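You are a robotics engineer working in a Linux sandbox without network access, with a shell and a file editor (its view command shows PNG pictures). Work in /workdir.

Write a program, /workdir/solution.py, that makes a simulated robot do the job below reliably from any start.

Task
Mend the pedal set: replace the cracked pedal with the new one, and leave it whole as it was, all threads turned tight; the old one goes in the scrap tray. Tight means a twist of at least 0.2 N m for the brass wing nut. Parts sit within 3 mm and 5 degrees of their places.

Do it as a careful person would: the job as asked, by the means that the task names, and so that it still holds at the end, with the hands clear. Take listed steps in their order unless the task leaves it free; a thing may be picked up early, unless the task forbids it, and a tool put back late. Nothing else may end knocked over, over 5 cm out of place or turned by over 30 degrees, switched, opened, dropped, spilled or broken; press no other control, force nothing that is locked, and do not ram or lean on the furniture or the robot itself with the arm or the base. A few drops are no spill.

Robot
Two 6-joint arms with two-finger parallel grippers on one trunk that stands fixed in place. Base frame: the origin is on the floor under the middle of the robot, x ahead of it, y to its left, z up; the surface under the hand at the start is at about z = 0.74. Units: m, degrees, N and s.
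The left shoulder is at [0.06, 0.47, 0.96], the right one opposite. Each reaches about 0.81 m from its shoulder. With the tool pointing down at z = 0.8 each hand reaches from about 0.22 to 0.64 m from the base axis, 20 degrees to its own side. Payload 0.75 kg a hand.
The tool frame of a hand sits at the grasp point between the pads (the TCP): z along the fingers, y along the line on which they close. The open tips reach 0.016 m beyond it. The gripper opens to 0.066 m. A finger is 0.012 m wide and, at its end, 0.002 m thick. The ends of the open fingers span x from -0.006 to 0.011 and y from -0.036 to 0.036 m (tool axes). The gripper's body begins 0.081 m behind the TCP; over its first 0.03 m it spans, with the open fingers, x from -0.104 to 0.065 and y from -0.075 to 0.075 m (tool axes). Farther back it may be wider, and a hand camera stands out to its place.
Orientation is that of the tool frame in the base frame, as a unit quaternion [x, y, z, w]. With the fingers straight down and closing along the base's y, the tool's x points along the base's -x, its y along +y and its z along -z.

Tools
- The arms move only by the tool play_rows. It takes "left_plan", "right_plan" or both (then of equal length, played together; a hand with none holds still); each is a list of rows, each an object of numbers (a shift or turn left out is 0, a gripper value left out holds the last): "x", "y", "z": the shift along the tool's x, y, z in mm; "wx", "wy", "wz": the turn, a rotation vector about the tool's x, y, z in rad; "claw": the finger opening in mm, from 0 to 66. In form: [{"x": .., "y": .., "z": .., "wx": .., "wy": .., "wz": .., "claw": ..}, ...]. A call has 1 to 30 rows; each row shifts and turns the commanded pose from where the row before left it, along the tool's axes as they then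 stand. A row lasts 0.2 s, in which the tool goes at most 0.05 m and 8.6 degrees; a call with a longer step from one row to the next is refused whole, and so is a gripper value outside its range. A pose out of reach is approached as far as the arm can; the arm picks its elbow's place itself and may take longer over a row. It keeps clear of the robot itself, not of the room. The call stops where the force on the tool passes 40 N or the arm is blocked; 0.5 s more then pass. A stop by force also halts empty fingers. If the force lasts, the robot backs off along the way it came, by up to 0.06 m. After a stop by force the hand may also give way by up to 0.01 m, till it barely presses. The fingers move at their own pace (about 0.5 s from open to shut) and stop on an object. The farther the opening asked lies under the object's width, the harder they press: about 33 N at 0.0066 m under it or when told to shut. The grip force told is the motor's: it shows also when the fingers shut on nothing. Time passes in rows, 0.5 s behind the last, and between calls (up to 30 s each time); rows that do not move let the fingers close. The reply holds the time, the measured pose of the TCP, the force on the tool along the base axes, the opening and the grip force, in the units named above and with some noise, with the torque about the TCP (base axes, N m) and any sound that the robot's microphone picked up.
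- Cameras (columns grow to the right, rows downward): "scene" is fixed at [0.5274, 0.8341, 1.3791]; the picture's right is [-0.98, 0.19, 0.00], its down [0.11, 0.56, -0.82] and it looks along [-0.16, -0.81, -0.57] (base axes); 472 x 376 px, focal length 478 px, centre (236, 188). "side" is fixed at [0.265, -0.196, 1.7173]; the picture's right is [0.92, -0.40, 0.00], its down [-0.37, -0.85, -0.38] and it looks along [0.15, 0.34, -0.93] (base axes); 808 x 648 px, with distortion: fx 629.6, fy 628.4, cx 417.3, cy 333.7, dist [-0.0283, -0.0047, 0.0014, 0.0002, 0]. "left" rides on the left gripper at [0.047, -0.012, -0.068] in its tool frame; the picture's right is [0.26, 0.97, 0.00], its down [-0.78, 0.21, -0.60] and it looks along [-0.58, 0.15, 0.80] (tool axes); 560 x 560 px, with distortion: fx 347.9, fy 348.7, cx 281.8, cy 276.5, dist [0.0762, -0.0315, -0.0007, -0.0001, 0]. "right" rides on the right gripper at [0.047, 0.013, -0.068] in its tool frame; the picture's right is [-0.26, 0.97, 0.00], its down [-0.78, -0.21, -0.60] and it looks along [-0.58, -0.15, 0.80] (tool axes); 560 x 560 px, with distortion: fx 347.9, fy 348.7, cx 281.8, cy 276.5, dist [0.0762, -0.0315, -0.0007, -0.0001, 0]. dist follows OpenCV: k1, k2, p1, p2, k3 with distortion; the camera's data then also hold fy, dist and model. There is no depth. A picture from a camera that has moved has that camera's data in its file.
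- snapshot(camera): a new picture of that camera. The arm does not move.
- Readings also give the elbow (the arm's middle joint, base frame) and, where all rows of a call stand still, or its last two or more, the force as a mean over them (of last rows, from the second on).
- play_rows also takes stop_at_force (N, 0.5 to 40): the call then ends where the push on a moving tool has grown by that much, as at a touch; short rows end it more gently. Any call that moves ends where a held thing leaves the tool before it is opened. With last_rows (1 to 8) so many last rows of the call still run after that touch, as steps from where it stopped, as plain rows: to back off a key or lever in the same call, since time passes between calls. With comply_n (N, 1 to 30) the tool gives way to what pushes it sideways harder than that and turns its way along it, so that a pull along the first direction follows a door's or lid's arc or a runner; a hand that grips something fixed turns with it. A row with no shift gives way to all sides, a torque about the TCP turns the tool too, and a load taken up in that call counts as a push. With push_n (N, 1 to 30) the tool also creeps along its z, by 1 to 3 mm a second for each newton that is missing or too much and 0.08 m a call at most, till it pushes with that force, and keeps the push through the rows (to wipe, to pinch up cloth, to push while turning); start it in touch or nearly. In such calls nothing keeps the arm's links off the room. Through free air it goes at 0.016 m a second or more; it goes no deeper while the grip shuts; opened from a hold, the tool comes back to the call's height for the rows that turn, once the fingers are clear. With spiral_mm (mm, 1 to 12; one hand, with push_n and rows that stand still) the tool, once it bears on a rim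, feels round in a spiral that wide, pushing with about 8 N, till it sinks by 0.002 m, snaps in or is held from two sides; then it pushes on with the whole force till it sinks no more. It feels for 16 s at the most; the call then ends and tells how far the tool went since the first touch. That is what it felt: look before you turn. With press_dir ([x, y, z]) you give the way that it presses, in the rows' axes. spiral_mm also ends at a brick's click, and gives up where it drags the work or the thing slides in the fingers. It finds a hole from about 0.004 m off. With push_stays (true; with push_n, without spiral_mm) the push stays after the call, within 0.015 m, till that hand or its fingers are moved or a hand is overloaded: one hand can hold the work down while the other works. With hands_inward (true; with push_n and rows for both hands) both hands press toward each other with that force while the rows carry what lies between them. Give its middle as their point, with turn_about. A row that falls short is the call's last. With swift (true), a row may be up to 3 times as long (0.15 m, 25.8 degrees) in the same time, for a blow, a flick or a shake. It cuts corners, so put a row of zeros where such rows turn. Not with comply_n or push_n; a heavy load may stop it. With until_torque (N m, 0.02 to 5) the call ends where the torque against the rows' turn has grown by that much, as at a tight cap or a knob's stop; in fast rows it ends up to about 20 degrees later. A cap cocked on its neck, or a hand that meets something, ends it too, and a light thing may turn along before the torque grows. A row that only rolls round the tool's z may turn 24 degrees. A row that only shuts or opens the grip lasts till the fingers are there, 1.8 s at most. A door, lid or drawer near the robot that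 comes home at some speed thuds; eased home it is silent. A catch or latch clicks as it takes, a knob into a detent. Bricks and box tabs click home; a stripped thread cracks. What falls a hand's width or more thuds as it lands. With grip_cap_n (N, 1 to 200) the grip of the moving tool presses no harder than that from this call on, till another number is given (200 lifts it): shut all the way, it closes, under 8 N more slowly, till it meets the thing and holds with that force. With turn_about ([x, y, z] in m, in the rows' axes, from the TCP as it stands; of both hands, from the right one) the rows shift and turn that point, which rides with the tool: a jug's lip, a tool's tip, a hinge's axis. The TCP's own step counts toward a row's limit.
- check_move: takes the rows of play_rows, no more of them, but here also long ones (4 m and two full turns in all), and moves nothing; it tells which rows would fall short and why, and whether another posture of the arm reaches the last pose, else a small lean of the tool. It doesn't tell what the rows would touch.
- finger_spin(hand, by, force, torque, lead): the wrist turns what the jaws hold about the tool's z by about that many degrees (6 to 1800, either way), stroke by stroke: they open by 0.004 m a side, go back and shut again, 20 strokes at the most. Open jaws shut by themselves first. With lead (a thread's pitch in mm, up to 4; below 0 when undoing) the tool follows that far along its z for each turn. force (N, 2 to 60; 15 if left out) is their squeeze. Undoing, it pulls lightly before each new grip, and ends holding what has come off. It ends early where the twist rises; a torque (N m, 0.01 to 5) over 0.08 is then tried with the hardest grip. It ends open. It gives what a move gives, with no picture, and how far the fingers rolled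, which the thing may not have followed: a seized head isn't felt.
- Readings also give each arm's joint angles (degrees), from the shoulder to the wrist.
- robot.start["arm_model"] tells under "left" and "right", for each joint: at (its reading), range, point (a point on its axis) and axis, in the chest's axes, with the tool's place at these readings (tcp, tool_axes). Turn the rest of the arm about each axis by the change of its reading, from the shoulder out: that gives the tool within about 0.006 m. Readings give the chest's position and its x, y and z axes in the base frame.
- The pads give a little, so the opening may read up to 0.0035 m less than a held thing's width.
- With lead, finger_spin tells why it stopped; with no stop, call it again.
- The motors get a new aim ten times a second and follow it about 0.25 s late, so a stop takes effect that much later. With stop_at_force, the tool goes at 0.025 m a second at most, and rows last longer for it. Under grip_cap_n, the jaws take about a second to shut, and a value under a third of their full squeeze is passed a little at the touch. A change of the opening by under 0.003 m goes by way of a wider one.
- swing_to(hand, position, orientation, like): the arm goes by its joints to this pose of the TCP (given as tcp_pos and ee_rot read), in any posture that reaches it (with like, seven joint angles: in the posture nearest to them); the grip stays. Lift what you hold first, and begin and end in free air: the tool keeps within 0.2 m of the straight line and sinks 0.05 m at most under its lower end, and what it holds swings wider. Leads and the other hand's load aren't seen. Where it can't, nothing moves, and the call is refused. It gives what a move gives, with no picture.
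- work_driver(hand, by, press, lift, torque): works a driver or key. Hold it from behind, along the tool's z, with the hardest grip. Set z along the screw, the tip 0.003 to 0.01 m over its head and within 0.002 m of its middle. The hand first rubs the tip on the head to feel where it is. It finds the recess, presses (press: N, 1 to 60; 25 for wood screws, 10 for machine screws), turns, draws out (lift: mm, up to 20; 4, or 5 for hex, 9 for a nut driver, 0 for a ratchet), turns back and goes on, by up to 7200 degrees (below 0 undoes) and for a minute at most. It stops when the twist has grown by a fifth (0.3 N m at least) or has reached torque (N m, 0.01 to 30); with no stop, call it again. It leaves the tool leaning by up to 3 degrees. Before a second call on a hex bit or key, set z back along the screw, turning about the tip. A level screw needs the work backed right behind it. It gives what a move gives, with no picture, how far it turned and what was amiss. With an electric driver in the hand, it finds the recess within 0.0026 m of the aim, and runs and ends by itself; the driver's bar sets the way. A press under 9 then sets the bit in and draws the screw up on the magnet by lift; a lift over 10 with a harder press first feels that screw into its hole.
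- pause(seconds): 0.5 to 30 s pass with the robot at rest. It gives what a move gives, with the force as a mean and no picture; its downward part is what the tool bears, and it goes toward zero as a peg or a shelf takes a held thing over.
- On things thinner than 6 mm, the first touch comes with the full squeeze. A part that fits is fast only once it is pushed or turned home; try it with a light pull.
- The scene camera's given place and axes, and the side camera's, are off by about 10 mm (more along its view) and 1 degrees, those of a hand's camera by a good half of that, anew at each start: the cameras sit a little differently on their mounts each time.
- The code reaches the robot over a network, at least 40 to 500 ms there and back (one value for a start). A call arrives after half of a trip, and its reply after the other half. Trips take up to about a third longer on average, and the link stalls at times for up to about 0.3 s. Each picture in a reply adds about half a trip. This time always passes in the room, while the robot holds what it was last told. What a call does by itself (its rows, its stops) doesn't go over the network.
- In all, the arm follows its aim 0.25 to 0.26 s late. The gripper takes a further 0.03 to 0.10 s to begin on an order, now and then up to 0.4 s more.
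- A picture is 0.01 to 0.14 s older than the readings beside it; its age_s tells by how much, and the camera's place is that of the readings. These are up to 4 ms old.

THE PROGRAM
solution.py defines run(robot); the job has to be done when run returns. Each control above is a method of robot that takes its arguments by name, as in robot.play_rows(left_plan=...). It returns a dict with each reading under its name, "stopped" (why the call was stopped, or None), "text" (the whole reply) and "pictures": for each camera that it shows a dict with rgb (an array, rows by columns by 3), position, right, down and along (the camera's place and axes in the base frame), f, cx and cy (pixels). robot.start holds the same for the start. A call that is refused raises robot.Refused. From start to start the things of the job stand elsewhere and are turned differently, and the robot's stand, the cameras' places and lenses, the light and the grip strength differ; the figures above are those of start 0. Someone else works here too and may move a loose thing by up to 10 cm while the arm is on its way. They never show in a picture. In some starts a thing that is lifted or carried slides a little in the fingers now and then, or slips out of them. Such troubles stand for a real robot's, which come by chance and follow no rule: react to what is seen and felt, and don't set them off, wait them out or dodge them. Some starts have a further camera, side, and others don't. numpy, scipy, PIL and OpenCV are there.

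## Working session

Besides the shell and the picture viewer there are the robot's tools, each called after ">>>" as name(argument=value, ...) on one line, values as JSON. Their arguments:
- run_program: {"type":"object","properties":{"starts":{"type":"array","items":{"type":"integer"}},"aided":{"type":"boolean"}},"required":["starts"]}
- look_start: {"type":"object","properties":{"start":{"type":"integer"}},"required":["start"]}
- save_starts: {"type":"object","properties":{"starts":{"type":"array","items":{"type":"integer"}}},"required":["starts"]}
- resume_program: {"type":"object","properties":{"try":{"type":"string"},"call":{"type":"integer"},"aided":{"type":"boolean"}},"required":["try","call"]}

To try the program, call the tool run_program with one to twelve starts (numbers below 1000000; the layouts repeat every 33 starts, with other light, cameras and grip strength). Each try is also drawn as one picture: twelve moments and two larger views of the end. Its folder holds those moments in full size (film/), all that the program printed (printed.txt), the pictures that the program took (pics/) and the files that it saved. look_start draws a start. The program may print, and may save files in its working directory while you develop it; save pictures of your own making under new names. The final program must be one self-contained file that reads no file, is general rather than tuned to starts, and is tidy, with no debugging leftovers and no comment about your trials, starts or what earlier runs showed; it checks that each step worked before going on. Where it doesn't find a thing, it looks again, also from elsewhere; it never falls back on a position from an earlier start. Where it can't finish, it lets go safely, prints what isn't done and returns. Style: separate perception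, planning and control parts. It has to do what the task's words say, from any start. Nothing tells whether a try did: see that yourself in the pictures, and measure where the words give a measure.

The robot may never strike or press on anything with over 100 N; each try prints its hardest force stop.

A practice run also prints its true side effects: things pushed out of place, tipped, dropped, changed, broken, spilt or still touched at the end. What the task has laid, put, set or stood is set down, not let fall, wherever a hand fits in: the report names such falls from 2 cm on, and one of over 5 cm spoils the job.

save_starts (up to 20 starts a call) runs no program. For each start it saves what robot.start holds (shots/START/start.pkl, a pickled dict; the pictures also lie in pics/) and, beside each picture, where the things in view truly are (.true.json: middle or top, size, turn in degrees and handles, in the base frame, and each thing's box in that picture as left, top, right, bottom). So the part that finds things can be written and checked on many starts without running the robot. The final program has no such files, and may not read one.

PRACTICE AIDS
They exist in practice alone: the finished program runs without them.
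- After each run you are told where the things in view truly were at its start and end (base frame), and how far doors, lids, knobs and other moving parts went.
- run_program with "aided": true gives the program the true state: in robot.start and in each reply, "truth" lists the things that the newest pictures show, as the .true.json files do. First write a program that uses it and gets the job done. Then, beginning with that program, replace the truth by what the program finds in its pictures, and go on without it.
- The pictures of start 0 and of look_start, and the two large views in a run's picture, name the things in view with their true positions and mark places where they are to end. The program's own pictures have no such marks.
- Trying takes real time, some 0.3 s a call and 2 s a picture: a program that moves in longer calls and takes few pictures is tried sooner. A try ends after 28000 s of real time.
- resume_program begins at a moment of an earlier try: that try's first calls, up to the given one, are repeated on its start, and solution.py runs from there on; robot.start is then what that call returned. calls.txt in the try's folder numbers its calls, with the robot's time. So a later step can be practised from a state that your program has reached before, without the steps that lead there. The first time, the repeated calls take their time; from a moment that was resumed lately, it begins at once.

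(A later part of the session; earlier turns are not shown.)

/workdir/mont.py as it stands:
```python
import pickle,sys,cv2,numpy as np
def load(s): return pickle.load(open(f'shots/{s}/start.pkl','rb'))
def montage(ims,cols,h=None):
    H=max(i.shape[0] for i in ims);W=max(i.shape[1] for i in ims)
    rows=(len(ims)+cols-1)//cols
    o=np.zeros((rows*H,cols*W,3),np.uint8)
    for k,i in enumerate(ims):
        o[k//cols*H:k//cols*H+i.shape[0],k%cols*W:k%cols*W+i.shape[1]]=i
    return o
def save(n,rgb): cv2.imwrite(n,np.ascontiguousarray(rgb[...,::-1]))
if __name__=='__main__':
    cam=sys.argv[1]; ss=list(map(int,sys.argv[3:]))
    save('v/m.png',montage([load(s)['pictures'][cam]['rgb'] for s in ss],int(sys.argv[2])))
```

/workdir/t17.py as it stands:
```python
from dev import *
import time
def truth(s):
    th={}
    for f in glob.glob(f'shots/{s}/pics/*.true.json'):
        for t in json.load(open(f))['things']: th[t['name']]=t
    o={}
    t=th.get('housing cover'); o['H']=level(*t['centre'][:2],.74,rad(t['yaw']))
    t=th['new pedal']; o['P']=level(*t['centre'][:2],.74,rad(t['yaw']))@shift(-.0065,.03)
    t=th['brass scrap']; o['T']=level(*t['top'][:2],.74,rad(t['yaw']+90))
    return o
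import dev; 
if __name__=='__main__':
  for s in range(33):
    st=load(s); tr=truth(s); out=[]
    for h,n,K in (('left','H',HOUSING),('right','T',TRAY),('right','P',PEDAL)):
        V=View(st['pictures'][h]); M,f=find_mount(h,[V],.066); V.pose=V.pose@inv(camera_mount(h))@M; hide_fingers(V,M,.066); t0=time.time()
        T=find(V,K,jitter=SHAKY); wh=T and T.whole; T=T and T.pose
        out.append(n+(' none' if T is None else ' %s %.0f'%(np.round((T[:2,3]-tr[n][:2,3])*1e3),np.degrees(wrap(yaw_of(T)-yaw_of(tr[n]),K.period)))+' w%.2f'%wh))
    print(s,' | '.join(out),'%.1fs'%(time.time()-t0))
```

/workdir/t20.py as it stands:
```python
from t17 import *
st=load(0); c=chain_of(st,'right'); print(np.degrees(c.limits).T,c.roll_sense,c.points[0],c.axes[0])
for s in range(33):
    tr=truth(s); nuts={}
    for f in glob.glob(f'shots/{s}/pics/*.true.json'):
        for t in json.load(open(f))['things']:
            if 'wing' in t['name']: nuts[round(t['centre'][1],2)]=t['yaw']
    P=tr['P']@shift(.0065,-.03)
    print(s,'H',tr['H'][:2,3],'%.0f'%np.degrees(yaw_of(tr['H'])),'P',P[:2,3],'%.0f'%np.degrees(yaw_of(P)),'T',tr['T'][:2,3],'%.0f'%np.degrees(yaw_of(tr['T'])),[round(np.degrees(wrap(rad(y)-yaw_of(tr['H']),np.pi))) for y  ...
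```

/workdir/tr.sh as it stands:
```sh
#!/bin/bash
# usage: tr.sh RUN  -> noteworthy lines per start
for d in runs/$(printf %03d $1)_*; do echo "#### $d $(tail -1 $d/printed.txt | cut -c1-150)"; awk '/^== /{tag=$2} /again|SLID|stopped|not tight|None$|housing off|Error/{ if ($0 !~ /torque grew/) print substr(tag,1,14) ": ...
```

```bash
cd /workdir && cat src/r_job.py; cat ed.py vl.py dev.py
```

```text
# ======================================================================================
# The job
# ======================================================================================

SQUARE_YAWS = rad([0, 90, 180, -90])
HAND_FOR = {"cover": "left", "bar": "left", "left nut": "left", "right nut": "right",
            "old pedal": "right", "new pedal": "right"}


class Job:
    def __init__(self, robot):
        self.hands = Hands(robot)
        self.scene = self.hands.scene
        self.home = self.work = None
        self.spots = {}

    def steps(self):
        """What is to be done, in order: each step in words, as a method and its arguments."""
        return [("find the things", self.survey),
                ("draw the pedal set and the new pedal within reach", self.arrange),
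                ("find room for the parts", self.choose_spots),
                *((f"take off the {name}", self.take_off, name)
                  for name in ("left nut", "right nut", "cover", "bar")),
                ("put the cracked pedal in the scrap tray", self.scrap_pedal),
                *((f"put in the {name}", self.put_in, name) for name in ("new pedal", "bar", "cover")),
                *((f"screw on the {name}", self.fasten, name) for name in ("left nut", "right nut")),
                ("slide the pedal set back to where it stood", self.restore)]

    def attempt(self, step, *arguments):
        for _ in range(6):
            try:
                return step(*arguments)
            except Dropped as trouble:
                raise Stuck(str(trouble))
            except Retry as trouble:
                reason = str(trouble)
                print(f"again: {reason}")
        raise Stuck(reason)

    def survey(self):
        hands, scene = self.hands, self.scene
        views = hands.calibrate(hands.use("left"), "housing")
        scene.poses["housing"] = right_way_round(views, scene.poses["housing"])
        scene.slot = tarnished_slot(views, scene.poses["housing"])
        hands.calibrate(hands.use("right"), "tray")
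        hands.seek(hands.use("right"), "new pedal")
        shared = min(("new pedal", "housing"), key=lambda name: abs(scene.poses[name][1, 3]))
        self.attempt(hands.agree, shared, {"housing": "left", "tray": "right", "new pedal": "right"})
        self.home, self.work = scene.poses["housing"], work_pose(scene.poses["tray"])

    def move_housing(self, goal, within):
        """Slide the closed housing by the cover's handle; gives how far it ends from the goal."""
        hands, scene = self.hands, self.scene
        start = scene.poses["housing"]
        route, gap = best_route(scene.bench, HOUSING.shape, start, goal, scene.things("housing"))
        stations = [(pose, []) for pose in (start, route[len(route) // 2], goal)]
        for hand, arm in hands.arms.items():
            _, grip = choose_grip(arm, HOUSING, grips(HOUSING, (0, -10, 10, -20, 20), (0, -8, 8)),
                                  stations)
            if grip is not None:
                if DEBUG: print(' route gap', gap, len(route))
                hands.slide(hands.use(hand), "housing", grip, route, within)
                if DEBUG: hands.seek(arm, "housing"); print(' housing off', untwist(inv(goal) @ scene.poses["housing"]) * 1e3); return apart(scene.poses["housing"], goal)
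                return apart(hands.seek(arm, "housing"), goal)
        raise Stuck("the housing is out of reach")

    def pedal_grip(self, pose, others, clearance):
        """The grip by which the right hand can bring a pedal from the bench into its slot."""
        return choose_grip(self.hands.arms["right"], PEDAL, grips(PEDAL, flip_cost=3),
                           [(pose, others), (self.work @ self.scene.seat("new pedal"), [])],
                           clearance)[1]

    def plan_lift(self, name, later):
        """Grip and place for lifting a pedal to where it is easy to take `later`, or None."""
        arm, scene = self.hands.arms["right"], self.scene
        pose, others = scene.poses[name], scene.things(name)
        choices = [choice for choice in grips(PEDAL, range(-30, 31, 10))
                   if grip_works(arm, PEDAL, pose @ choice[1], others)]
        goals = places(scene.bench, arm, PEDAL, later, pose, rad([-90, 90, -80, 100, -100, 80]))
        for goal in islice(goals, 200 if choices else 0):
            _, grip = choose_grip(arm, PEDAL, choices, [(pose, others), (goal, others)])
            if grip is not None and self.pedal_grip(goal, later, 0.011) is not None:
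                return grip, goal
        return None

    def fetch_pedal(self, name, route):
        """Bring a pedal into the right hand's reach and out of the housing's route, if it can be."""
        hands, scene = self.hands, self.scene
        swept = [(scene.kind("housing").shape, pose) for pose in route]
        for _ in range(6):
            pose, later = scene.poses[name], scene.things(name) + swept
            room = scene.bench.distance_from(swept)[scene.bench.footprint([(PEDAL.shape, pose)]) > 0]
            if room.min(initial=1) > 0.007 and self.pedal_grip(pose, later, 0.004) is not None:
                return True
            if plan := self.plan_lift(name, later):
                arm, (grip, goal) = hands.use("right"), plan
                if DEBUG: print(' stage to', goal[:2, 3], np.degrees(yaw_of(goal)), untwist(inv(PEDAL.grip) @ grip))
                hands.grasp(arm, name, grip)
                hands.lift(arm)
                hands.lay(arm, goal)
            elif plan := plan_slide(scene.bench, hands.arms, pose, scene.things(name)):
                hand, grip, way = plan
                if DEBUG: print(' draw', hand, untwist(inv(PEDAL.grip) @ grip), way[-1][:2, 3], np.degrees(yaw_of(way[-1])))
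                hands.slide(hands.use(hand), name, grip, way)
            else:
                break
            hands.seek(hands.use("right"), name)
        return False

    def arrange(self):
        """Bring the new pedal and the housing to where the hands work best."""
        hands, scene = self.hands, self.scene
        plan = (scene.bench, HOUSING.shape, scene.poses["housing"], self.work)
        route, _ = best_route(*plan, scene.things("housing", "new pedal"))
        fetched = self.fetch_pedal("new pedal", route)
        if not fetched and best_route(*plan, scene.things("housing"))[1] == 0:
            raise Stuck("the new pedal is in the way and out of reach")
        if self.move_housing(self.work, 0.005) > 0.015:
            raise Retry("the housing has not got to its place")
        hands.calibrate(hands.use("right"), "housing")
        if not self.fetch_pedal("new pedal", [scene.poses["housing"]]):
            raise Stuck("the new pedal is out of reach")

    def choose_spots(self):
        """Choose where on the bench the parts wait."""
        hands, scene = self.hands, self.scene
        left = hands.use("left")
        patch = np.array(list(product((0.28, 0.45, 0.6), (0.12, 0.24, 0.36), [BENCH])))
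        for T in islice(overviews(left, patch, 0.3), 2):
            hands.look(left, T)
        hands.seek(left, "housing")
        things, hands_at_work = scene.things(), []
        pedal = scene.poses["new pedal"]
        if (grip := self.pedal_grip(pedal, scene.things("new pedal"), 0.001)) is not None:
            hands_at_work.append(apply(pedal @ grip, hand_points(PEDAL.opening)))
        for name in ("cover", "bar", "left nut", "right nut"):
            arm, kind, source = hands.arms[HAND_FOR[name]], KINDS[name], scene.pose(name)
            for spot in islice(places(scene.bench, arm, kind, things, source, SQUARE_YAWS), 400):
                uses = [[(0, grip) for grip in nut_grips(sense)] for sense in (OFF, ON)
                        ] if kind is NUT else [grips(kind)]
                found = [choose_grip(arm, kind, choices, [(source, []), (spot, things)], 0.011)[1]
                         for choices in uses]
                if (all(grip is not None for grip in found) and all(
                        gap_to(points, [(kind.shape, spot)]) > 0.008 for points in hands_at_work)):
                    break
            else:
                raise Stuck(f"there is no room for the {name}")
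            if DEBUG: print(' spot', name, spot[:2, 3], np.degrees(yaw_of(spot)))
            self.spots[name] = (spot, found[0])
            things = things + [(kind.shape, spot)]
            hands_at_work += [apply(spot @ grip, hand_points(kind.opening)) for grip in found]

    def set_aside(self, arm):
        """Lay the held part on its spot, the way round that suits the hand."""
        spot, grip = self.spots[arm.load]
        if yaw_of(inv(grip) @ inv(arm.held)) ** 2 > (np.pi / 2) ** 2 and KINDS[arm.load] is not COVER:
            spot = spot @ HALF_TURN
        self.hands.lay(arm, spot)

    def take_off(self, name):
        hands = self.hands
        arm = hands.use(HAND_FOR[name])
        if KINDS[name] is NUT:
            unscrew(hands, arm, name)
        else:
            hands.grasp(arm, name, self.spots[name][1])
        hands.lift(arm)
        self.set_aside(arm)

    def scrap_pedal(self):
        hands, scene, name = self.hands, self.scene, "old pedal"
        arm = hands.use("right")
        tray = hands.seek(arm, "tray")
        hands.seek(arm, "housing")
        plans = []
        for yaw in (np.pi / 2, -np.pi / 2):
            inside = level(0, 0, TRAY_FLOOR, yaw) @ shift(-0.0065, 0.03)
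            stations = [(scene.pose(name), []), (tray @ inside, scene.things("tray"))]
            plans.append((*choose_grip(arm, PEDAL, grips(PEDAL, (0, -10, 10, -20, 20), flip_cost=1),
                                       stations), inside))
        _, grip, inside = min(plans, key=lambda plan: plan[0])
        if grip is None:
            raise Stuck("the tray is out of reach")
        hands.grasp(arm, name, grip)
        hands.lift(arm)
        hands.carry(arm, at_height(tray @ inside, CARRY_HEIGHT - BENCH))
        if not is_below(hands.look(arm), TRAY, tray):
            self.fit(arm)
            raise Retry("the tray was not where it had been")
        hands.lay(arm, tray @ inside)

    def fit(self, arm):
        name = arm.load
        if not insert(self.hands, arm, np.eye(4)):
            raise Stuck(f"the {name} does not go in")
        self.hands.let_go(arm, name)

    def pick_up(self, name, choices):
        """Take a part from the bench by one of the grips that also fit at its place."""
        hands, scene = self.hands, self.scene
        arm, pose = hands.arms[HAND_FOR[name]], scene.poses[name]
        stations = [(pose, scene.things(name))]
        if KINDS[name] is not NUT:
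            stations.append((scene.place(name), []))
        _, grip = choose_grip(arm, KINDS[name], choices, stations, 0.001)
        if grip is None:
            raise Stuck(f"the {name} cannot be taken from where it lies")
        hands.grasp(arm, name, grip)
        hands.lift(arm)
        return pose

    def put_in(self, name):
        hands, scene, kind = self.hands, self.scene, KINDS[name]
        arm = hands.use(HAND_FOR[name])
        hands.seek(arm, "housing")
        hands.seek(arm, name)
        if kind is PEDAL and not self.fetch_pedal(name, [scene.poses["housing"]]):
            raise Stuck(f"the {name} is out of reach")
        pose = self.pick_up(name, grips(kind, flip_cost=3 * (kind is PEDAL)))
        if not insert(hands, arm, np.eye(4)):
            hands.lay(arm, pose)
            raise Retry(f"the {name} does not go in")
        hands.let_go(arm, name)

    def fasten(self, name):
        hands, scene = self.hands, self.scene
        arm = hands.use(HAND_FOR[name])
        if name not in scene.seated:
            hands.seek(arm, "housing")
            hands.seek(arm, name)
            pose = self.pick_up(name, [(0, grip) for grip in nut_grips(ON)])
            offset = min((level(0, 0, THREAD, yaw) for yaw in rad(np.arange(0, 360, 15))), key=lambda T:
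                         room_to_roll(arm, scene.place(name) @ T @ inv(arm.held), ON))
            if not insert(hands, arm, offset):
                hands.lay(arm, pose)
                raise Retry(f"the {name} does not go on its stud")
        screw_on(hands, arm, name)

    def restore(self):
        hands = self.hands
        hands.seek(hands.use("left"), "housing")
        for _ in range(3):
            if (off := self.move_housing(self.home, 0.0015)) < 0.002:
                break
        if off > 0.015:
            raise Retry("the housing has not got back to its place")

    def clear_hands(self):
        for arm in self.hands.arms.values():
            self.hands.park(arm)


def sub(f,a,b,n=1):
    s=open(f).read(); assert s.count(a)>=1,(f,a); open(f,'w').write(s.replace(a,b) if n==0 else s.replace(a,b,n))
def between(f,a,b,new):
    s=open(f).read(); i=s.index(a); j=s.index(b,i+1) if b else len(s); open(f,'w').write(s[:i]+new+s[j:])
import sys,pickle,glob
from mont import *
def getlog(run,start=None):
    if isinstance(run,str) and ':' in run: run,start=run.split(':')
    d=sorted(glob.glob(f'runs/{int(run):03d}_'+('*' if start is None else f'start{start}')))[0]
    return pickle.load(open(d+'/log.pkl','rb'))
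def gam(i,g=.7): return (255*(i/255.)**g).astype(np.uint8)
if __name__=='__main__':
    L=getlog(sys.argv[1]); idx=list(map(int,sys.argv[3:])) or range(len(L))
    ims=[]
    for i in idx:
        im=gam(L[i]['pic']['rgb']); cv2.putText(im,f"{i} {L[i]['tag']}",(5,15),0,0.5,(0,255,0),1); ims.append(im)
    save('v/m.png',montage(ims,int(sys.argv[2])))
import build,pickle,glob,json
DEBUG=0
exec(compile(build.source(),'src','exec'))
from mont import load,montage,save
from vl import getlog,gam
np.set_printoptions(precision=3,suppress=True,linewidth=200)
def chain_of(st,h): return Chain(st['arm_model'][h],frame(np.array(st['chest axes']).T,st['chest position']))
def draw(V,S,T,im=None,z=1,col=(0,255,0),org=(0,0),nrm=0):
    if im is None: im=cv2.resize(gam(V.rgb),None,fx=z,fy=z,interpolation=cv2.INTER_CUBIC)
    P,uv,n,t=S.outline(V,T); f=lambda a:tuple(np.round(((a-org+.5)*z-.5)*8).astype(int).tolist())
    for a,b in zip(uv,n):
        cv2.circle(im,f(a),8,col,-1,cv2.LINE_AA,3)
        if nrm: cv2.line(im,f(a),f(a+nrm*b),(255,0,0),1,cv2.LINE_AA,3)
    return im
def truthT(truth,name='housing cover'):
    t=[t for t in truth if t['name']==name][0]; return level(*t['centre'][:2],.74,rad(t['yaw']))
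def views(run,idx=None):
    L=getlog(run); out=[]
    for i in (idx if idx is not None else range(len(L))):
        e=L[i]; V=View(e['pic']); V.e=e
        if 'tool' in e: V.tool=e['tool']; V.joints=e['joints']; V.width=e['width']; V.pose=e['tool']@e['mount']; V.mount=e['mount']; hide_fingers(V,e['mount'],e['width'])
        out.append(V)
    return out
def ortho(V,T,xr,yr,z,res=.00025,grid=.01,mask=False):
    xs=np.arange(xr[0],xr[1],res)+res/2; ys=np.arange(yr[1],yr[0],-res)-res/2
    X,Y=np.meshgrid(xs,ys); uv=V.project(apply(T,np.stack([X,Y,np.full_like(X,z)],-1))).astype(np.float32)
    im=cv2.remap(gam(V.rgb),uv,None,cv2.INTER_CUBIC)
    if grid:
        for x in np.arange(np.ceil(xr[0]/grid),xr[1]/grid):
            for y in np.arange(np.ceil(yr[0]/grid),yr[1]/grid):
                p=(int((x*grid-xr[0])/res),int((yr[1]-y*grid)/res)); cv2.circle(im,p,2 if x%5==0 and y%5==0 else 1,(255,0,0) if x==0 or y==0 else (0,255,0),-1)
    return im
def state(path):
    import io,builtins
    class U(pickle.Unpickler):
        def persistent_load(s,i): return None
    builtins._G=globals(); return U(open(path,'rb')).load()[2]
def fit_shape(make,p0,obs,prior=.002,reaches=(8,5,3,2,2),pp=(.006,.006,1e-5,1e-5,1e-5,.03),jit=(.0004,.0015),fixed=()):
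    """obs: list of (views, T). returns params, poses"""
    names=list(p0); p=np.array([p0[n] for n in names],float); Ts=[T for _,T in obs]; n=len(p); VV=[(g,v) for g,(vs,_) in enumerate(obs) for v in vs]
    x=np.r_[p,np.zeros(6*len(obs)+6*len(VV))]; x0=x.copy(); W=1/np.r_[[1e-6 if k in fixed else prior for k in names],np.tile(pp,len(obs)),np.tile(np.repeat(jit,3),len(VV))]**2
    for reach in reaches:
      for sc in (reach/2,reach/4):
        S=make(**dict(zip(names,x[:n]))); D=[]
        for e in np.eye(n):
            t=make(**dict(zip(names,x[:n]+1e-8*e))).table; D.append((t[:,:3]-S.table[:,:3])/1e-8 if len(t)==len(S.table) else 0*S.table[:,:3])
        S.table=np.c_[S.table,np.hstack(D)]; Hm=np.diag(W); g=W*(x0-x); sh=[]; TT=[]
        for k,(gi,v) in enumerate(VV):
            a=n+6*gi; b=n+6*len(obs)+6*k; T=twist(x[b:b+6])@inv(v.pose)@Ts[gi]@twist(x[a:a+6]); TT.append(T)
            P,uv,nr,rows=S.outline(v,T); off,st=v.edges(uv,nr,reach,rows[:,12:15]);
            s=st/(1+(off/sc)**2); pk=np.arange(len(P)),s.argmax(1); gap=off[pk]; w=s[pk]/max(sc,.6)**2; sh.append(((abs(gap)<1.2)&(st[pk]>0)).mean())
            C=apply(T,P); sl=nr*v.focal/C[:,2:]; sl=np.c_[sl,-(sl*C[:,:2]).sum(1)/C[:,2]]; so=sl@T[:3,:3]
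            J=np.c_[(rows[:,18:].reshape(len(P),n,3)*so[:,None]).sum(2),so,np.cross(P,so),sl,np.cross(C,sl)]; c=np.r_[np.arange(n),a+np.arange(6),b+np.arange(6)]
            Hm[np.ix_(c,c)]+=J.T@(J*w[:,None]); g[c]+=J.T@(w*gap)
        x=x+np.linalg.solve(Hm,g)
    sd=np.sqrt(np.diag(np.linalg.inv(Hm)))
    print(' '.join('%s=%.2f(%.2f)'%(k,a*1e3,b*1e3) for k,a,b in zip(names,x,sd))); print('shares',np.array(sh))
    return dict(zip(names,x[:n])),[Ts[g]@twist(x[n+6*g:n+6*g+6]) for g in range(len(obs))],[(v,T) for (_,v),T in zip(VV,TT)]
def sheet(S,VT,cols=3,size=520,name='v/m.png'):
    ims=[]
    for v,T in VT:
        uv=S.outline(v,T)[1]; c=(uv.min(0)+uv.max(0))/2; r=max((uv.max(0)-uv.min(0)).max()/2+10,30); z=size/(2*r); o=c-r
        im=cv2.warpAffine(gam(v.rgb),np.array([[z,0,(.5-o[0])*z-.5],[0,z,(.5-o[1])*z-.5]]),(size,size),flags=cv2.INTER_CUBIC); ims.append(draw(v,S,T,im,z,org=o))
    save(name,montage(ims,cols))
```

```bash
cd /workdir && ./tr.sh 28 130; grep -n -v "creep\|stroke" runs/028_start7/trace.txt | cut -c1-170 | head -90
```

```text
#### runs/028_start10 FAILED arrange 226 Stuck('the housing is not to be found')
arrange: seek housing True None
arrange: seek housing True None
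arrange: seek housing True None
arrange: seek housing False None
arrange:    if DEBUG: hands.seek(arm, "housing"); print(' housing off', untwist(inv(goal) @ scene.poses["housing"]) * 1e3); return apart(s
strokes
#### runs/028_start11 FAILED take_off_cover 398 Stuck('the cover slipped out')
arrange:  held firm 0.66 45 [-0.16 -0.05  0.24  1.21 -2.72 -1.9 ] slid 0.88 70 [-6.13 -0.29  4.36  2.17 17.49 -1.76] SLID
arrange: housing off [ 0.77 -0.41  0.    0.    0.    0.99]
strokes
#### runs/028_start2 done 1415 t 2642
arrange: housing off [  -6.93    3.29    0.      0.      0.   -200.43]
arrange:again: the housing has not got to its place
arrange: housing off [ 1.38 -0.25  0.    0.    0.   55.16]
restore: housing off [ 17.6   -0.85   0.     0.     0.   -36.4 ]
restore: housing off [ 10.75   2.31   0.     0.    -0.   -17.28]
restore: housing off [ 7.14 -0.49  0.    0.   -0.   -7.21]
strokes 13 12
#### runs/028_start3 done 801 t 1558
arrange: housing off [ -2.68  -0.39   0.     0.     0.   -16.63]
restore: housing off [-0.82  0.99 -0.   -0.   -0.    5.32]
strokes 12 13
#### runs/028_start5 done 1121 t 1997
arrange: housing off [ 0.38 -1.24  0.    0.    0.    0.84]
take_off_bar:  held firm 0.81 55 [-0.07 -0.01 -1.21  0.18  0.2   1.88] slid 1.00 72 [ -5.75   0.33   2.85  -3.01 -10.71   8.91] SLID
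put_in_newpeda:  held firm 0.46 36 [ 0.14  0.26 -3.72  0.82  2.12 -8.23] slid 0.72 57 [-0.76  0.04 -0.64  0.74 88.14  1.08] SLID
put_in_bar:  held firm 0.79 54 [-0.03  0.02 -0.1  -0.24  0.51 -0.17] slid 0.97 71 [-5.63  0.33  3.77 -3.37 -5.61  5.03] SLID
put_in_bar:again: the bar does not go in
fasten_leftnut: seek left nut True None
restore: housing off [-1.05  0.19  0.    0.   -0.   -1.65]
strokes 12 12
#### runs/028_start7 FAILED arrange 391 Stuck('the new pedal is not to be found')
arrange: housing off [  -9.18    5.16    0.      0.      0.   -236.79]
arrange:again: the housing has not got to its place
arrange: seek new pedal True None
arrange: seek new pedal False None
arrange: seek new pedal False None
arrange: seek new pedal False None
strokes
#### runs/028_start8 FAILED arrange 154 Stuck('the housing is not to be found')
arrange:  [54] stopped in row 6 (right hand): the force on the tool passed its limit at 41 N (the readings are from after the stop); the c
arrange:again: the fingers do not get round the new pedal
arrange: seek housing True None
arrange: seek housing False None
arrange: seek housing True None
arrange: seek housing False None
arrange:    if DEBUG: hands.seek(arm, "housing"); print(' housing off', untwist(inv(goal) @ scene.poses["housing"]) * 1e3); return apart(s
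strokes
#### runs/028_start9 done 1169 t 1712
arrange: housing off [  -7.56    4.51    0.      0.      0.   -340.89]
arrange:again: the housing has not got to its place
arrange: housing off [  3.35   2.06   0.     0.     0.   -13.82]
put_in_newpeda:  held firm 0.54 44 [ 0.17 -0.    0.15 -2.41 -7.83  0.2 ] slid 0.79 64 [-4.17  0.1   0.52 -1.66 -4.69 -3.15] SLID
fasten_leftnut: seek left nut True None
fasten_leftnut:  held firm 0.57 32 [ -0.23   0.02   2.76  -1.36  19.79 -38.92] slid 0.84 51 [ 3.39 -0.03 -0.44 -1.66 10.16 -1.44] SLID
restore: housing off [ 21.25   0.76   0.    -0.     0.   -95.6 ]
restore: housing off [  5.1    1.98   0.    -0.     0.   -22.54]
restore: housing off [ 2.69 -0.11  0.    0.    0.   -9.41]
strokes 12 12
1:== survey call 0 t 0 cpu 2
2: seek housing True (array([468.78, 288.11]), '-142.4', '0.81')
3:  offsets 6 [-0.   -0.04  0.   -1.   -5.7  -2.97] [-0.    0.28 -0.32 -1.12 -5.64 -2.5 ] [0.01 0.06 0.09 0.04 0.06 0.09] [0.94 0.94 0.93 0.95 0.91 0.71]
4: seek tray True (array([ 481.2 , -196.53]), '4.5', '1.00')
5:  offsets 6 [-0.   -0.21  0.14  2.4   1.91  2.95] [ 0.   -0.28  0.39  2.9   1.78  4.02] [0.01 0.09 0.13 0.06 0.07 0.13] [0.85 1.   0.99 0.99 0.91 1.  ]
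6: seek new pedal True (array([532.06,  62.72]), '-73.1', '1.00')
7: seek new pedal True (array([532.09,  63.14]), '-73.1', '1.00')
8: seek new pedal True (array([572.03,  55.21]), '-73.8', '1.00')
9:  first joints [ 1.89 -2.76] [-26.63   5.29   1.04] [ 0.66 -0.1   0.23]
10:CHECKPOINT 1 call 38
11:== arrange call 38 t 89 cpu 11
12: draw left [-0.06  0.   -0.    0.    0.35  0.  ] [ 0.5 -0. ] -75.71128803862605
13: seek new pedal True (array([558.38,  41.02]), '-76.1', '1.00')
14:  reach new pedal [-0.33  0.79 -0.47 -3.81 -1.86  3.46]
15:  width 0.0156
16:   slide [ 1.05 -2.41  1.02  4.87 -1.48 -8.15] [ 3.3 -2.1 -5. ] [ 0.2   0.45 -0.72  0.    0.08 -0.27]
17:   slide [-0.23  0.46  0.35 -6.6  -0.82 -6.07] [-10.4  17.7   1.9] [ 0.23  0.71 -1.31 -0.07  0.77 -0.55]
23:  slid new pedal [-0.32  1.02 -0.82 -0.61  1.21  2.7 ] [ 11.4 -16.8  -3.6] 0.0156
24: seek new pedal True (array([497.77,  -0.31]), '-74.8', '1.00')
25: draw right [-0.05  0.    0.    0.    0.    0.  ] [ 0.5  -0.02] -74.84058651205332
26: seek new pedal True (array([497.83,  -1.77]), '-74.3', '1.00')
27:  reach new pedal [ 1.58 -0.28 -0.48  0.46  7.53 -0.78]
28:  width 0.0158
29:   slide [ -1.28  -3.    -0.08   5.3    2.61 -13.4 ] [10.  16.7 -5. ] [-0.26  0.08 -0.14 -0.12  0.32  0.4 ]
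39:  slid new pedal [-0.11 -0.67 -0.27 -2.14 -4.27  2.83] [-1.7 -4.7 -3.2] 0.0158
40: seek new pedal True (array([499.05, -20.41]), '-74.7', '1.00')
41: draw right [-0.    0.   -0.   -0.    0.17  0.  ] [ 0.5  -0.04] -74.66215859678212
42:  recheck new pedal [-0.62 -3.08 -2.53]
43:  reach new pedal [-0.56 -0.75  0.55  5.59 -0.91  2.22]
44:  width 0.0159
45:   slide [-2.56 -4.13 -0.5   0.72 -3.14 -9.39] [11.8 16.4 -5.6] [-0.44 -0.12  0.28 -0.08 -0.32  0.11]
51:  slid new pedal [ 0.26 -0.97  0.28  2.04  0.98  2.7 ] [10.7 16.  -5.7] 0.0159
52: seek new pedal True (array([499.52, -40.84]), '-75.0', '1.00')
53: draw right [-0.    0.   -0.   -0.    0.17  0.  ] [ 0.48 -0.06] -74.9748515943392
54:  recheck new pedal [1.02 0.97 1.97]
55:  reach new pedal [ 0.65  0.96  0.   -1.87  5.49 10.  ]
56:  width 0.0155
57:   slide [ 0.14  0.83 -0.07 -4.61 -4.02 -5.  ] [11.6 12.6 -5. ] [ 0.04 -0.16  0.36  0.   -0.54  0.31]
60:  slid new pedal [-0.1   1.25 -0.14 -1.04 -2.52  1.35] [11.4 12.5 -5.9] 0.0155
61: seek new pedal True (array([478.59, -60.25]), '-74.8', '1.00')
62: draw right [0. 0. 0. 0. 0. 0.] [ 0.46 -0.08] -74.84760241581375
63:  recheck new pedal [0.85 1.16 0.23]
64:  reach new pedal [-0.4   0.42  1.95  1.62  1.68  1.3 ]
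65:  width 0.0156
66:   slide [ 1.58  0.17 -0.16  0.48  0.51 -1.61] [12.4 11.9 -6.9] [ 0.07 -0.24  0.51  0.   -0.24  0.  ]
70:  slid new pedal [-0.42  1.65  0.22 -3.41 -1.73  0.34] [12.  11.3 -6.9] 0.0156
71: seek new pedal True (array([460.22, -79.88]), '-74.7', '1.00')
72: draw right [0. 0. 0. 0. 0. 0.] [ 0.42 -0.08] -74.70912753955031
73:  recheck new pedal [-0.52 -3.72 -2.47]
74:  reach new pedal [-0.05 -0.08  0.26 -2.38 -1.41  0.01]
75:  width 0.0158
76:   slide [ 3.17  2.11 -0.12 -1.99  5.18  8.31] [10.7 10.7  0. ] [ 0.28 -0.15  0.34  0.14  0.   -0.24]
81:  slid new pedal [ 0.24 -0.5  -0.21 -7.28 -5.8   0.51] [ 1.2 -1.   0.6] 0.0158
82: seek new pedal True (array([423.08, -79.43]), '-74.6', '1.00')
83: route gap 0.0112000005 17
84:  track share 0.95 n 106 [-0.32 -0.2   0.33] [0.32 0.33 1.44]
85:  reach housing [ 0.38 -0.71  0.57 -1.93 -1.67 -0.69]
86:  width 0.042
87:   slide [-4.17  2.84  0.2  -2.6   0.18 16.26] [10.1 -1.4  0.8] [ 0.59  0.    0.04  0.08 -0.13  1.48]
88:   slide [-15.48   8.11   0.27  -5.23 -13.84 -18.28] [12.7  4.9 -4. ] [ 2.38  0.03 -0.09  1.07  0.02  1.72]
89:   slide [  4.93  -0.42  -0.05   2.46   5.14 -12.42] [ 5.8  3.8 -2.7] [ 2.06  0.14 -0.42  0.8   0.1   0.98]
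90:   slide [-2.34 -0.99 -0.4  -3.75 -5.52 -3.11] [-5.4 11.9  2.6] [ 2.19 -0.06 -0.01  1.09 -0.3   0.8 ]
91:   slide [ 0.06 -0.22 -0.23  4.38  3.14 -2.84] [-4.3 12.4  1.3] [ 2.25  0.08 -0.22  0.96  0.03  0.8 ]
92:   slide [-1.75 -0.52  0.   -0.15 -4.84  3.89] [-2.3 11.  -0.7] [ 2.36  0.06 -0.17  1.19 -0.07  0.99]
93:   slide [ 1.01  1.76  0.42 -2.    3.51 -2.86] [-4.2 13.5  1.5] [ 2.27  0.17 -0.47  1.    0.15  0.87]
94:   slide [-1.28 -0.06  0.53 -5.39 -8.86 -0.83] [-4.5 16.1  1.2] [ 2.33 -0.01 -0.23  1.1  -0.45  0.83]
103:  dragged 0.22 18 [-1.07 -0.9   0.52  0.63 -4.05 44.39]
104:  slid housing [-1.6   0.77 -0.53 -0.7   4.04 -9.16] [ 1.8 11.3  4.6] 0.0456
105: seek housing True (array([360.16,  73.1 ]), '-103.6', '0.89')
106: housing off [  -9.18    5.16    0.      0.      0.   -236.79]
107:again: the housing has not got to its place
108: draw right [0.06 0.   0.   0.   0.   0.  ] [ 0.42 -0.1 ] -74.59950050991317
109:  recheck new pedal [-0.81 -1.15 -4.14]
110:  reach new pedal [ 0.64 -0.06  0.3  -0.87  5.54 -0.85]
111:  width 0.0155
112:   slide [-2.06 -4.66 -0.34  5.08  6.86 -4.85] [11.  15.3 -0.7] [-0.5   0.23 -0.42 -0.02  0.68 -0.19]
118:  slid new pedal [ 0.67  1.41  0.64 -3.12  1.4   0.59] [5.5 7.7 0.7] 0.0155
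119: seek new pedal True (array([424.07, -99.71]), '-74.6', '1.00')
120: draw right [0. 0. 0. 0. 0. 0.] [ 0.38 -0.12] -74.59580050765983
121:  recheck new pedal [-0.06 -1.19  2.87]
122:  reach new pedal [ 0.21  0.85 -0.3  -0.11  0.75  2.53]
123:  width 0.0155
124:   slide [3.25 0.81 0.02 3.95 2.19 1.03] [ 8.6  8.8 -4.4] [ 0.34 -0.24  0.48 -0.06 -0.02  0.38]
125:   slide [0.32 0.4  0.13 4.3  2.84 3.78] [ 7.9  7.5 -3.9] [ 0.45 -0.16  0.29 -0.19  0.33  0.38]
129:  slid new pedal [-0.15  1.51  0.01  2.85  1.26 -0.15] [ 8.4  8.2 -4.3] 0.0155
130: seek new pedal True (array([ 388.51, -119.01]), '-74.6', '1.00')
131: draw right [0. 0. 0. 0. 0. 0.] [ 0.35 -0.12] -74.59650251329526
132:  recheck new pedal [-0.61 -3.53  8.37]
133:  reach new pedal [-0.41  0.2   0.76  0.69 -5.31  2.05]
134:  width 0.016
```

```bash
cd /workdir && python3 t20.py; ls runs/028_start7 runs/028_start7/film; cat runs/028_start7/printed.txt
```

```text
[[-175. -104.    2. -175. -105. -175.]
 [ 175.   70.  178.  175.  126.  175.]] 1.0 [ 0.06  -0.47   0.912] [0. 0. 1.]
0 H [0.452 0.285] -80 P [0.591 0.002] 20 T [ 0.427 -0.202] 0 [0, 0]
1 H [0.46  0.134] -148 P [ 0.476 -0.07 ] 73 T [ 0.427 -0.202] 0 [0, 0]
2 H [0.438 0.146] -125 P [ 0.453 -0.074] -82 T [ 0.427 -0.252] 0 [0, 0]
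3 H [0.428 0.1  ] -70 P [ 0.54  -0.176] 39 T [ 0.477 -0.352] 0 [0, 0]
4 H [0.434 0.152] -68 P [ 0.442 -0.088] -112 T [ 0.427 -0.252] 0 [0, 0]
5 H [0.502 0.134] -76 P [ 0.374 -0.079] -80 T [ 0.427 -0.252] 0 [0, 0]
6 H [0.45 0.03] -120 P [ 0.47 -0.21] -106 T [ 0.477 -0.352] 0 [0, 0]
7 H [0.465 0.278] -146 P [0.522 0.039] -74 T [ 0.477 -0.202] 0 [0, 0]
8 H [0.539 0.15 ] -84 P [ 0.542 -0.055] -103 T [ 0.55  -0.214] 171 [0, 0]
9 H [0.438 0.132] -134 P [ 0.368 -0.069] -89 T [ 0.427 -0.202] 0 [0, 0]
10 H [0.473 0.098] -55 P [ 0.449 -0.152] -87 T [ 0.527 -0.302] 0 [0, 0]
11 H [0.44  0.079] -61 P [ 0.384 -0.145] -95 T [ 0.427 -0.302] 0 [0, 0]
12 H [0.531 0.121] -66 P [ 0.41  -0.147] -114 T [ 0.477 -0.302] 0 [0, 0]
13 H [0.475 0.104] -105 P [ 0.42  -0.197] -122 T [ 0.477 -0.352] 0 [0, 0]
14 H [0.482 0.191] -57 P [ 0.511 -0.068] -83 T [ 0.427 -0.252] 0 [0, 0]
15 H [0.481 0.089] -111 P [ 0.354 -0.153] -100 T [ 0.427 -0.302] 0 [0, 0]
16 H [0.516 0.206] -64 P [ 0.486 -0.066] -78 T [ 0.427 -0.302] 0 [0, 0]
17 H [0.518 0.22 ] -143 P [ 0.482 -0.044] 101 T [ 0.427 -0.202] 0 [0, 0]
18 H [0.556 0.224] -37 P [ 0.559 -0.013] -80 T [ 0.477 -0.252] 0 [0, 0]
19 H [0.482 0.076] -107 P [ 0.452 -0.149] -82 T [ 0.427 -0.302] 0 [0, 0]
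20 H [0.57  0.217] -123 P [ 0.453 -0.011] 84 T [ 0.477 -0.202] 0 [0, 0]
21 H [0.467 0.108] -51 P [ 0.529 -0.135] -97 T [ 0.477 -0.252] 0 [0, 0]
22 H [0.56  0.174] -146 P [ 0.601 -0.036] 90 T [ 0.527 -0.252] 0 [0, 0]
23 H [0.504 0.226] -51 P [ 0.387 -0.034] -89 T [ 0.427 -0.252] 0 [0, 0]
24 H [0.439 0.034] -84 P [ 0.612 -0.03 ] 11 T [ 0.477 -0.252] 0 [0, 0]
25 H [0.445 0.16 ] -39 P [ 0.481 -0.141] -99 T [ 0.477 -0.252] 0 [0, 0]
26 H [0.431 0.087] -107 P [ 0.488 -0.136] 94 T [ 0.427 -0.302] 0 [0, 0]
27 H [0.45  0.276] -75 P [ 0.508 -0.016] -102 T [ 0.477 -0.202] 0 [0, 0]
28 H [0.453 0.217] -91 P [ 0.381 -0.015] 78 T [ 0.427 -0.202] 0 [0, 0]
29 H [0.541 0.131] -79 P [ 0.448 -0.091] -86 T [ 0.477 -0.202] 0 [0, 0]
30 H [0.441 0.046] -46 P [ 0.498 -0.186] -96 T [ 0.427 -0.302] 0 [0, 0]
31 H [0.408 0.102] -108 P [ 0.437 -0.11 ] -91 T [ 0.488 -0.225] 174 [0, 0]
32 H [0.536 0.188] -53 P [ 0.495 -0.07 ] -102 T [ 0.477 -0.252] 0 [0, 0]
runs/028_start7:
calls.txt
film
film.png
log.pkl
pics
printed.txt
solution.py
state_1.pkl
trace.txt

runs/028_start7/film:
00_0s.png
01_30s.png
02_62s.png
03_105s.png
04_131s.png
05_175s.png
06_223s.png
07_282s.png
08_355s.png
09_489s.png
10_603s.png
11_740s.png
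FAILED arrange 391 Stuck('the new pedal is not to be found')
```

```bash
cd /workdir && grep -n -v "creep\|stroke" runs/028_start7/trace.txt | cut -c1-170 | sed -n '91,140p'
```

```text
135:   slide [ 3.46  2.82 -0.2   2.15  5.82  1.45] [ 7.5  7.2 -6.1] [0.51 0.02 0.   0.05 0.24 0.34]
142:  slid new pedal [-0.26 -0.48  0.24 -0.44 -1.13 -2.26] [ 7.2  6.7 -4.8] 0.016
143: seek new pedal True (array([ 350.75, -118.05]), '-74.5', '1.00')
144: draw right [0. 0. 0. 0. 0. 0.] [ 0.31 -0.12] -74.48225920027734
145:  recheck new pedal [-0.42 -3.39  7.7 ]
146:  reach new pedal [ 0.13 -0.15  0.85 -3.31  1.37  1.36]
147:  width 0.0154
148:   slide [ 0.57 -0.59  0.15 -2.18  0.23 -0.93] [ 6.2  7.5 -0.7] [-0.04 -0.16  0.28  0.15 -0.19 -0.08]
153:  slid new pedal [ 1.03  1.25 -0.07 -1.2  -1.47 -3.55] [ 6.   7.6 -0.4] 0.0154
154: seek new pedal True (array([ 315.76, -117.92]), '-74.6', '1.00')
155: draw right [0. 0. 0. 0. 0. 0.] [ 0.3  -0.14] -74.60772138680976
156:  recheck new pedal [-0.22 -1.99  6.79]
157:  reach new pedal [-0.54 -0.76  0.28  0.09 -7.35 -2.39]
158:  width 0.0158
159:   slide [ 0.68  1.36 -0.42  1.13  2.28  0.49] [ 5.9  7.2 -4.5] [ 0.19  0.12 -0.15  0.04  0.14  0.12]
163:  slid new pedal [-0.81  0.84  0.04  0.95  2.66  2.63] [ 4.5  6.4 -6. ] 0.0158
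164: seek new pedal True (array([ 295.71, -137.97]), '-74.3', '1.00')
165: draw right [0. 0. 0. 0. 0. 0.] [ 0.26 -0.14] -74.33528604732294
166: seek new pedal True (array([ 295.7 , -137.88]), '-74.3', '1.00')
167:  reach new pedal [ 0.57 -0.08 -0.04  0.98 -1.33  3.96]
168:  width 0.0156
169:   slide [ 3.5   2.46 -0.15  0.96  6.05 -7.03] [ 6.1  5.7 -0.7] [ 0.53  0.03 -0.03  0.26  0.21  0.67]
175:  slid new pedal [ 0.38  0.22 -0.06 -5.39  2.57 -9.61] [ 5.1  6.6 -0.3] 0.0156
176:  [371] heard: thud
177: seek new pedal True None
178: seek new pedal False None
179: seek new pedal False None
180: seek new pedal False None
181:Traceback (most recent call last):
182:  File "solution.py", line 2143, in run
183:    J.attempt(step,*a); J.k+=1; checkpoint(R,J,str(J.k))
184:    ~~~~~~~~~^^^^^^^^^
185:  File "solution.py", line 1854, in attempt
186:    return step(*arguments)
187:  File "solution.py", line 1937, in arrange
188:    fetched = self.fetch_pedal("new pedal", route)
189:  File "solution.py", line 1929, in fetch_pedal
190:    hands.seek(hands.use("right"), name)
191:    ~~~~~~~~~~^^^^^^^^^^^^^^^^^^^^^^^^^^
192:  File "solution.py", line 1482, in seek
193:    raise Stuck(f"the {name} is not to be found")
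194:<run_path>.Stuck: the new pedal is not to be found
195:
```

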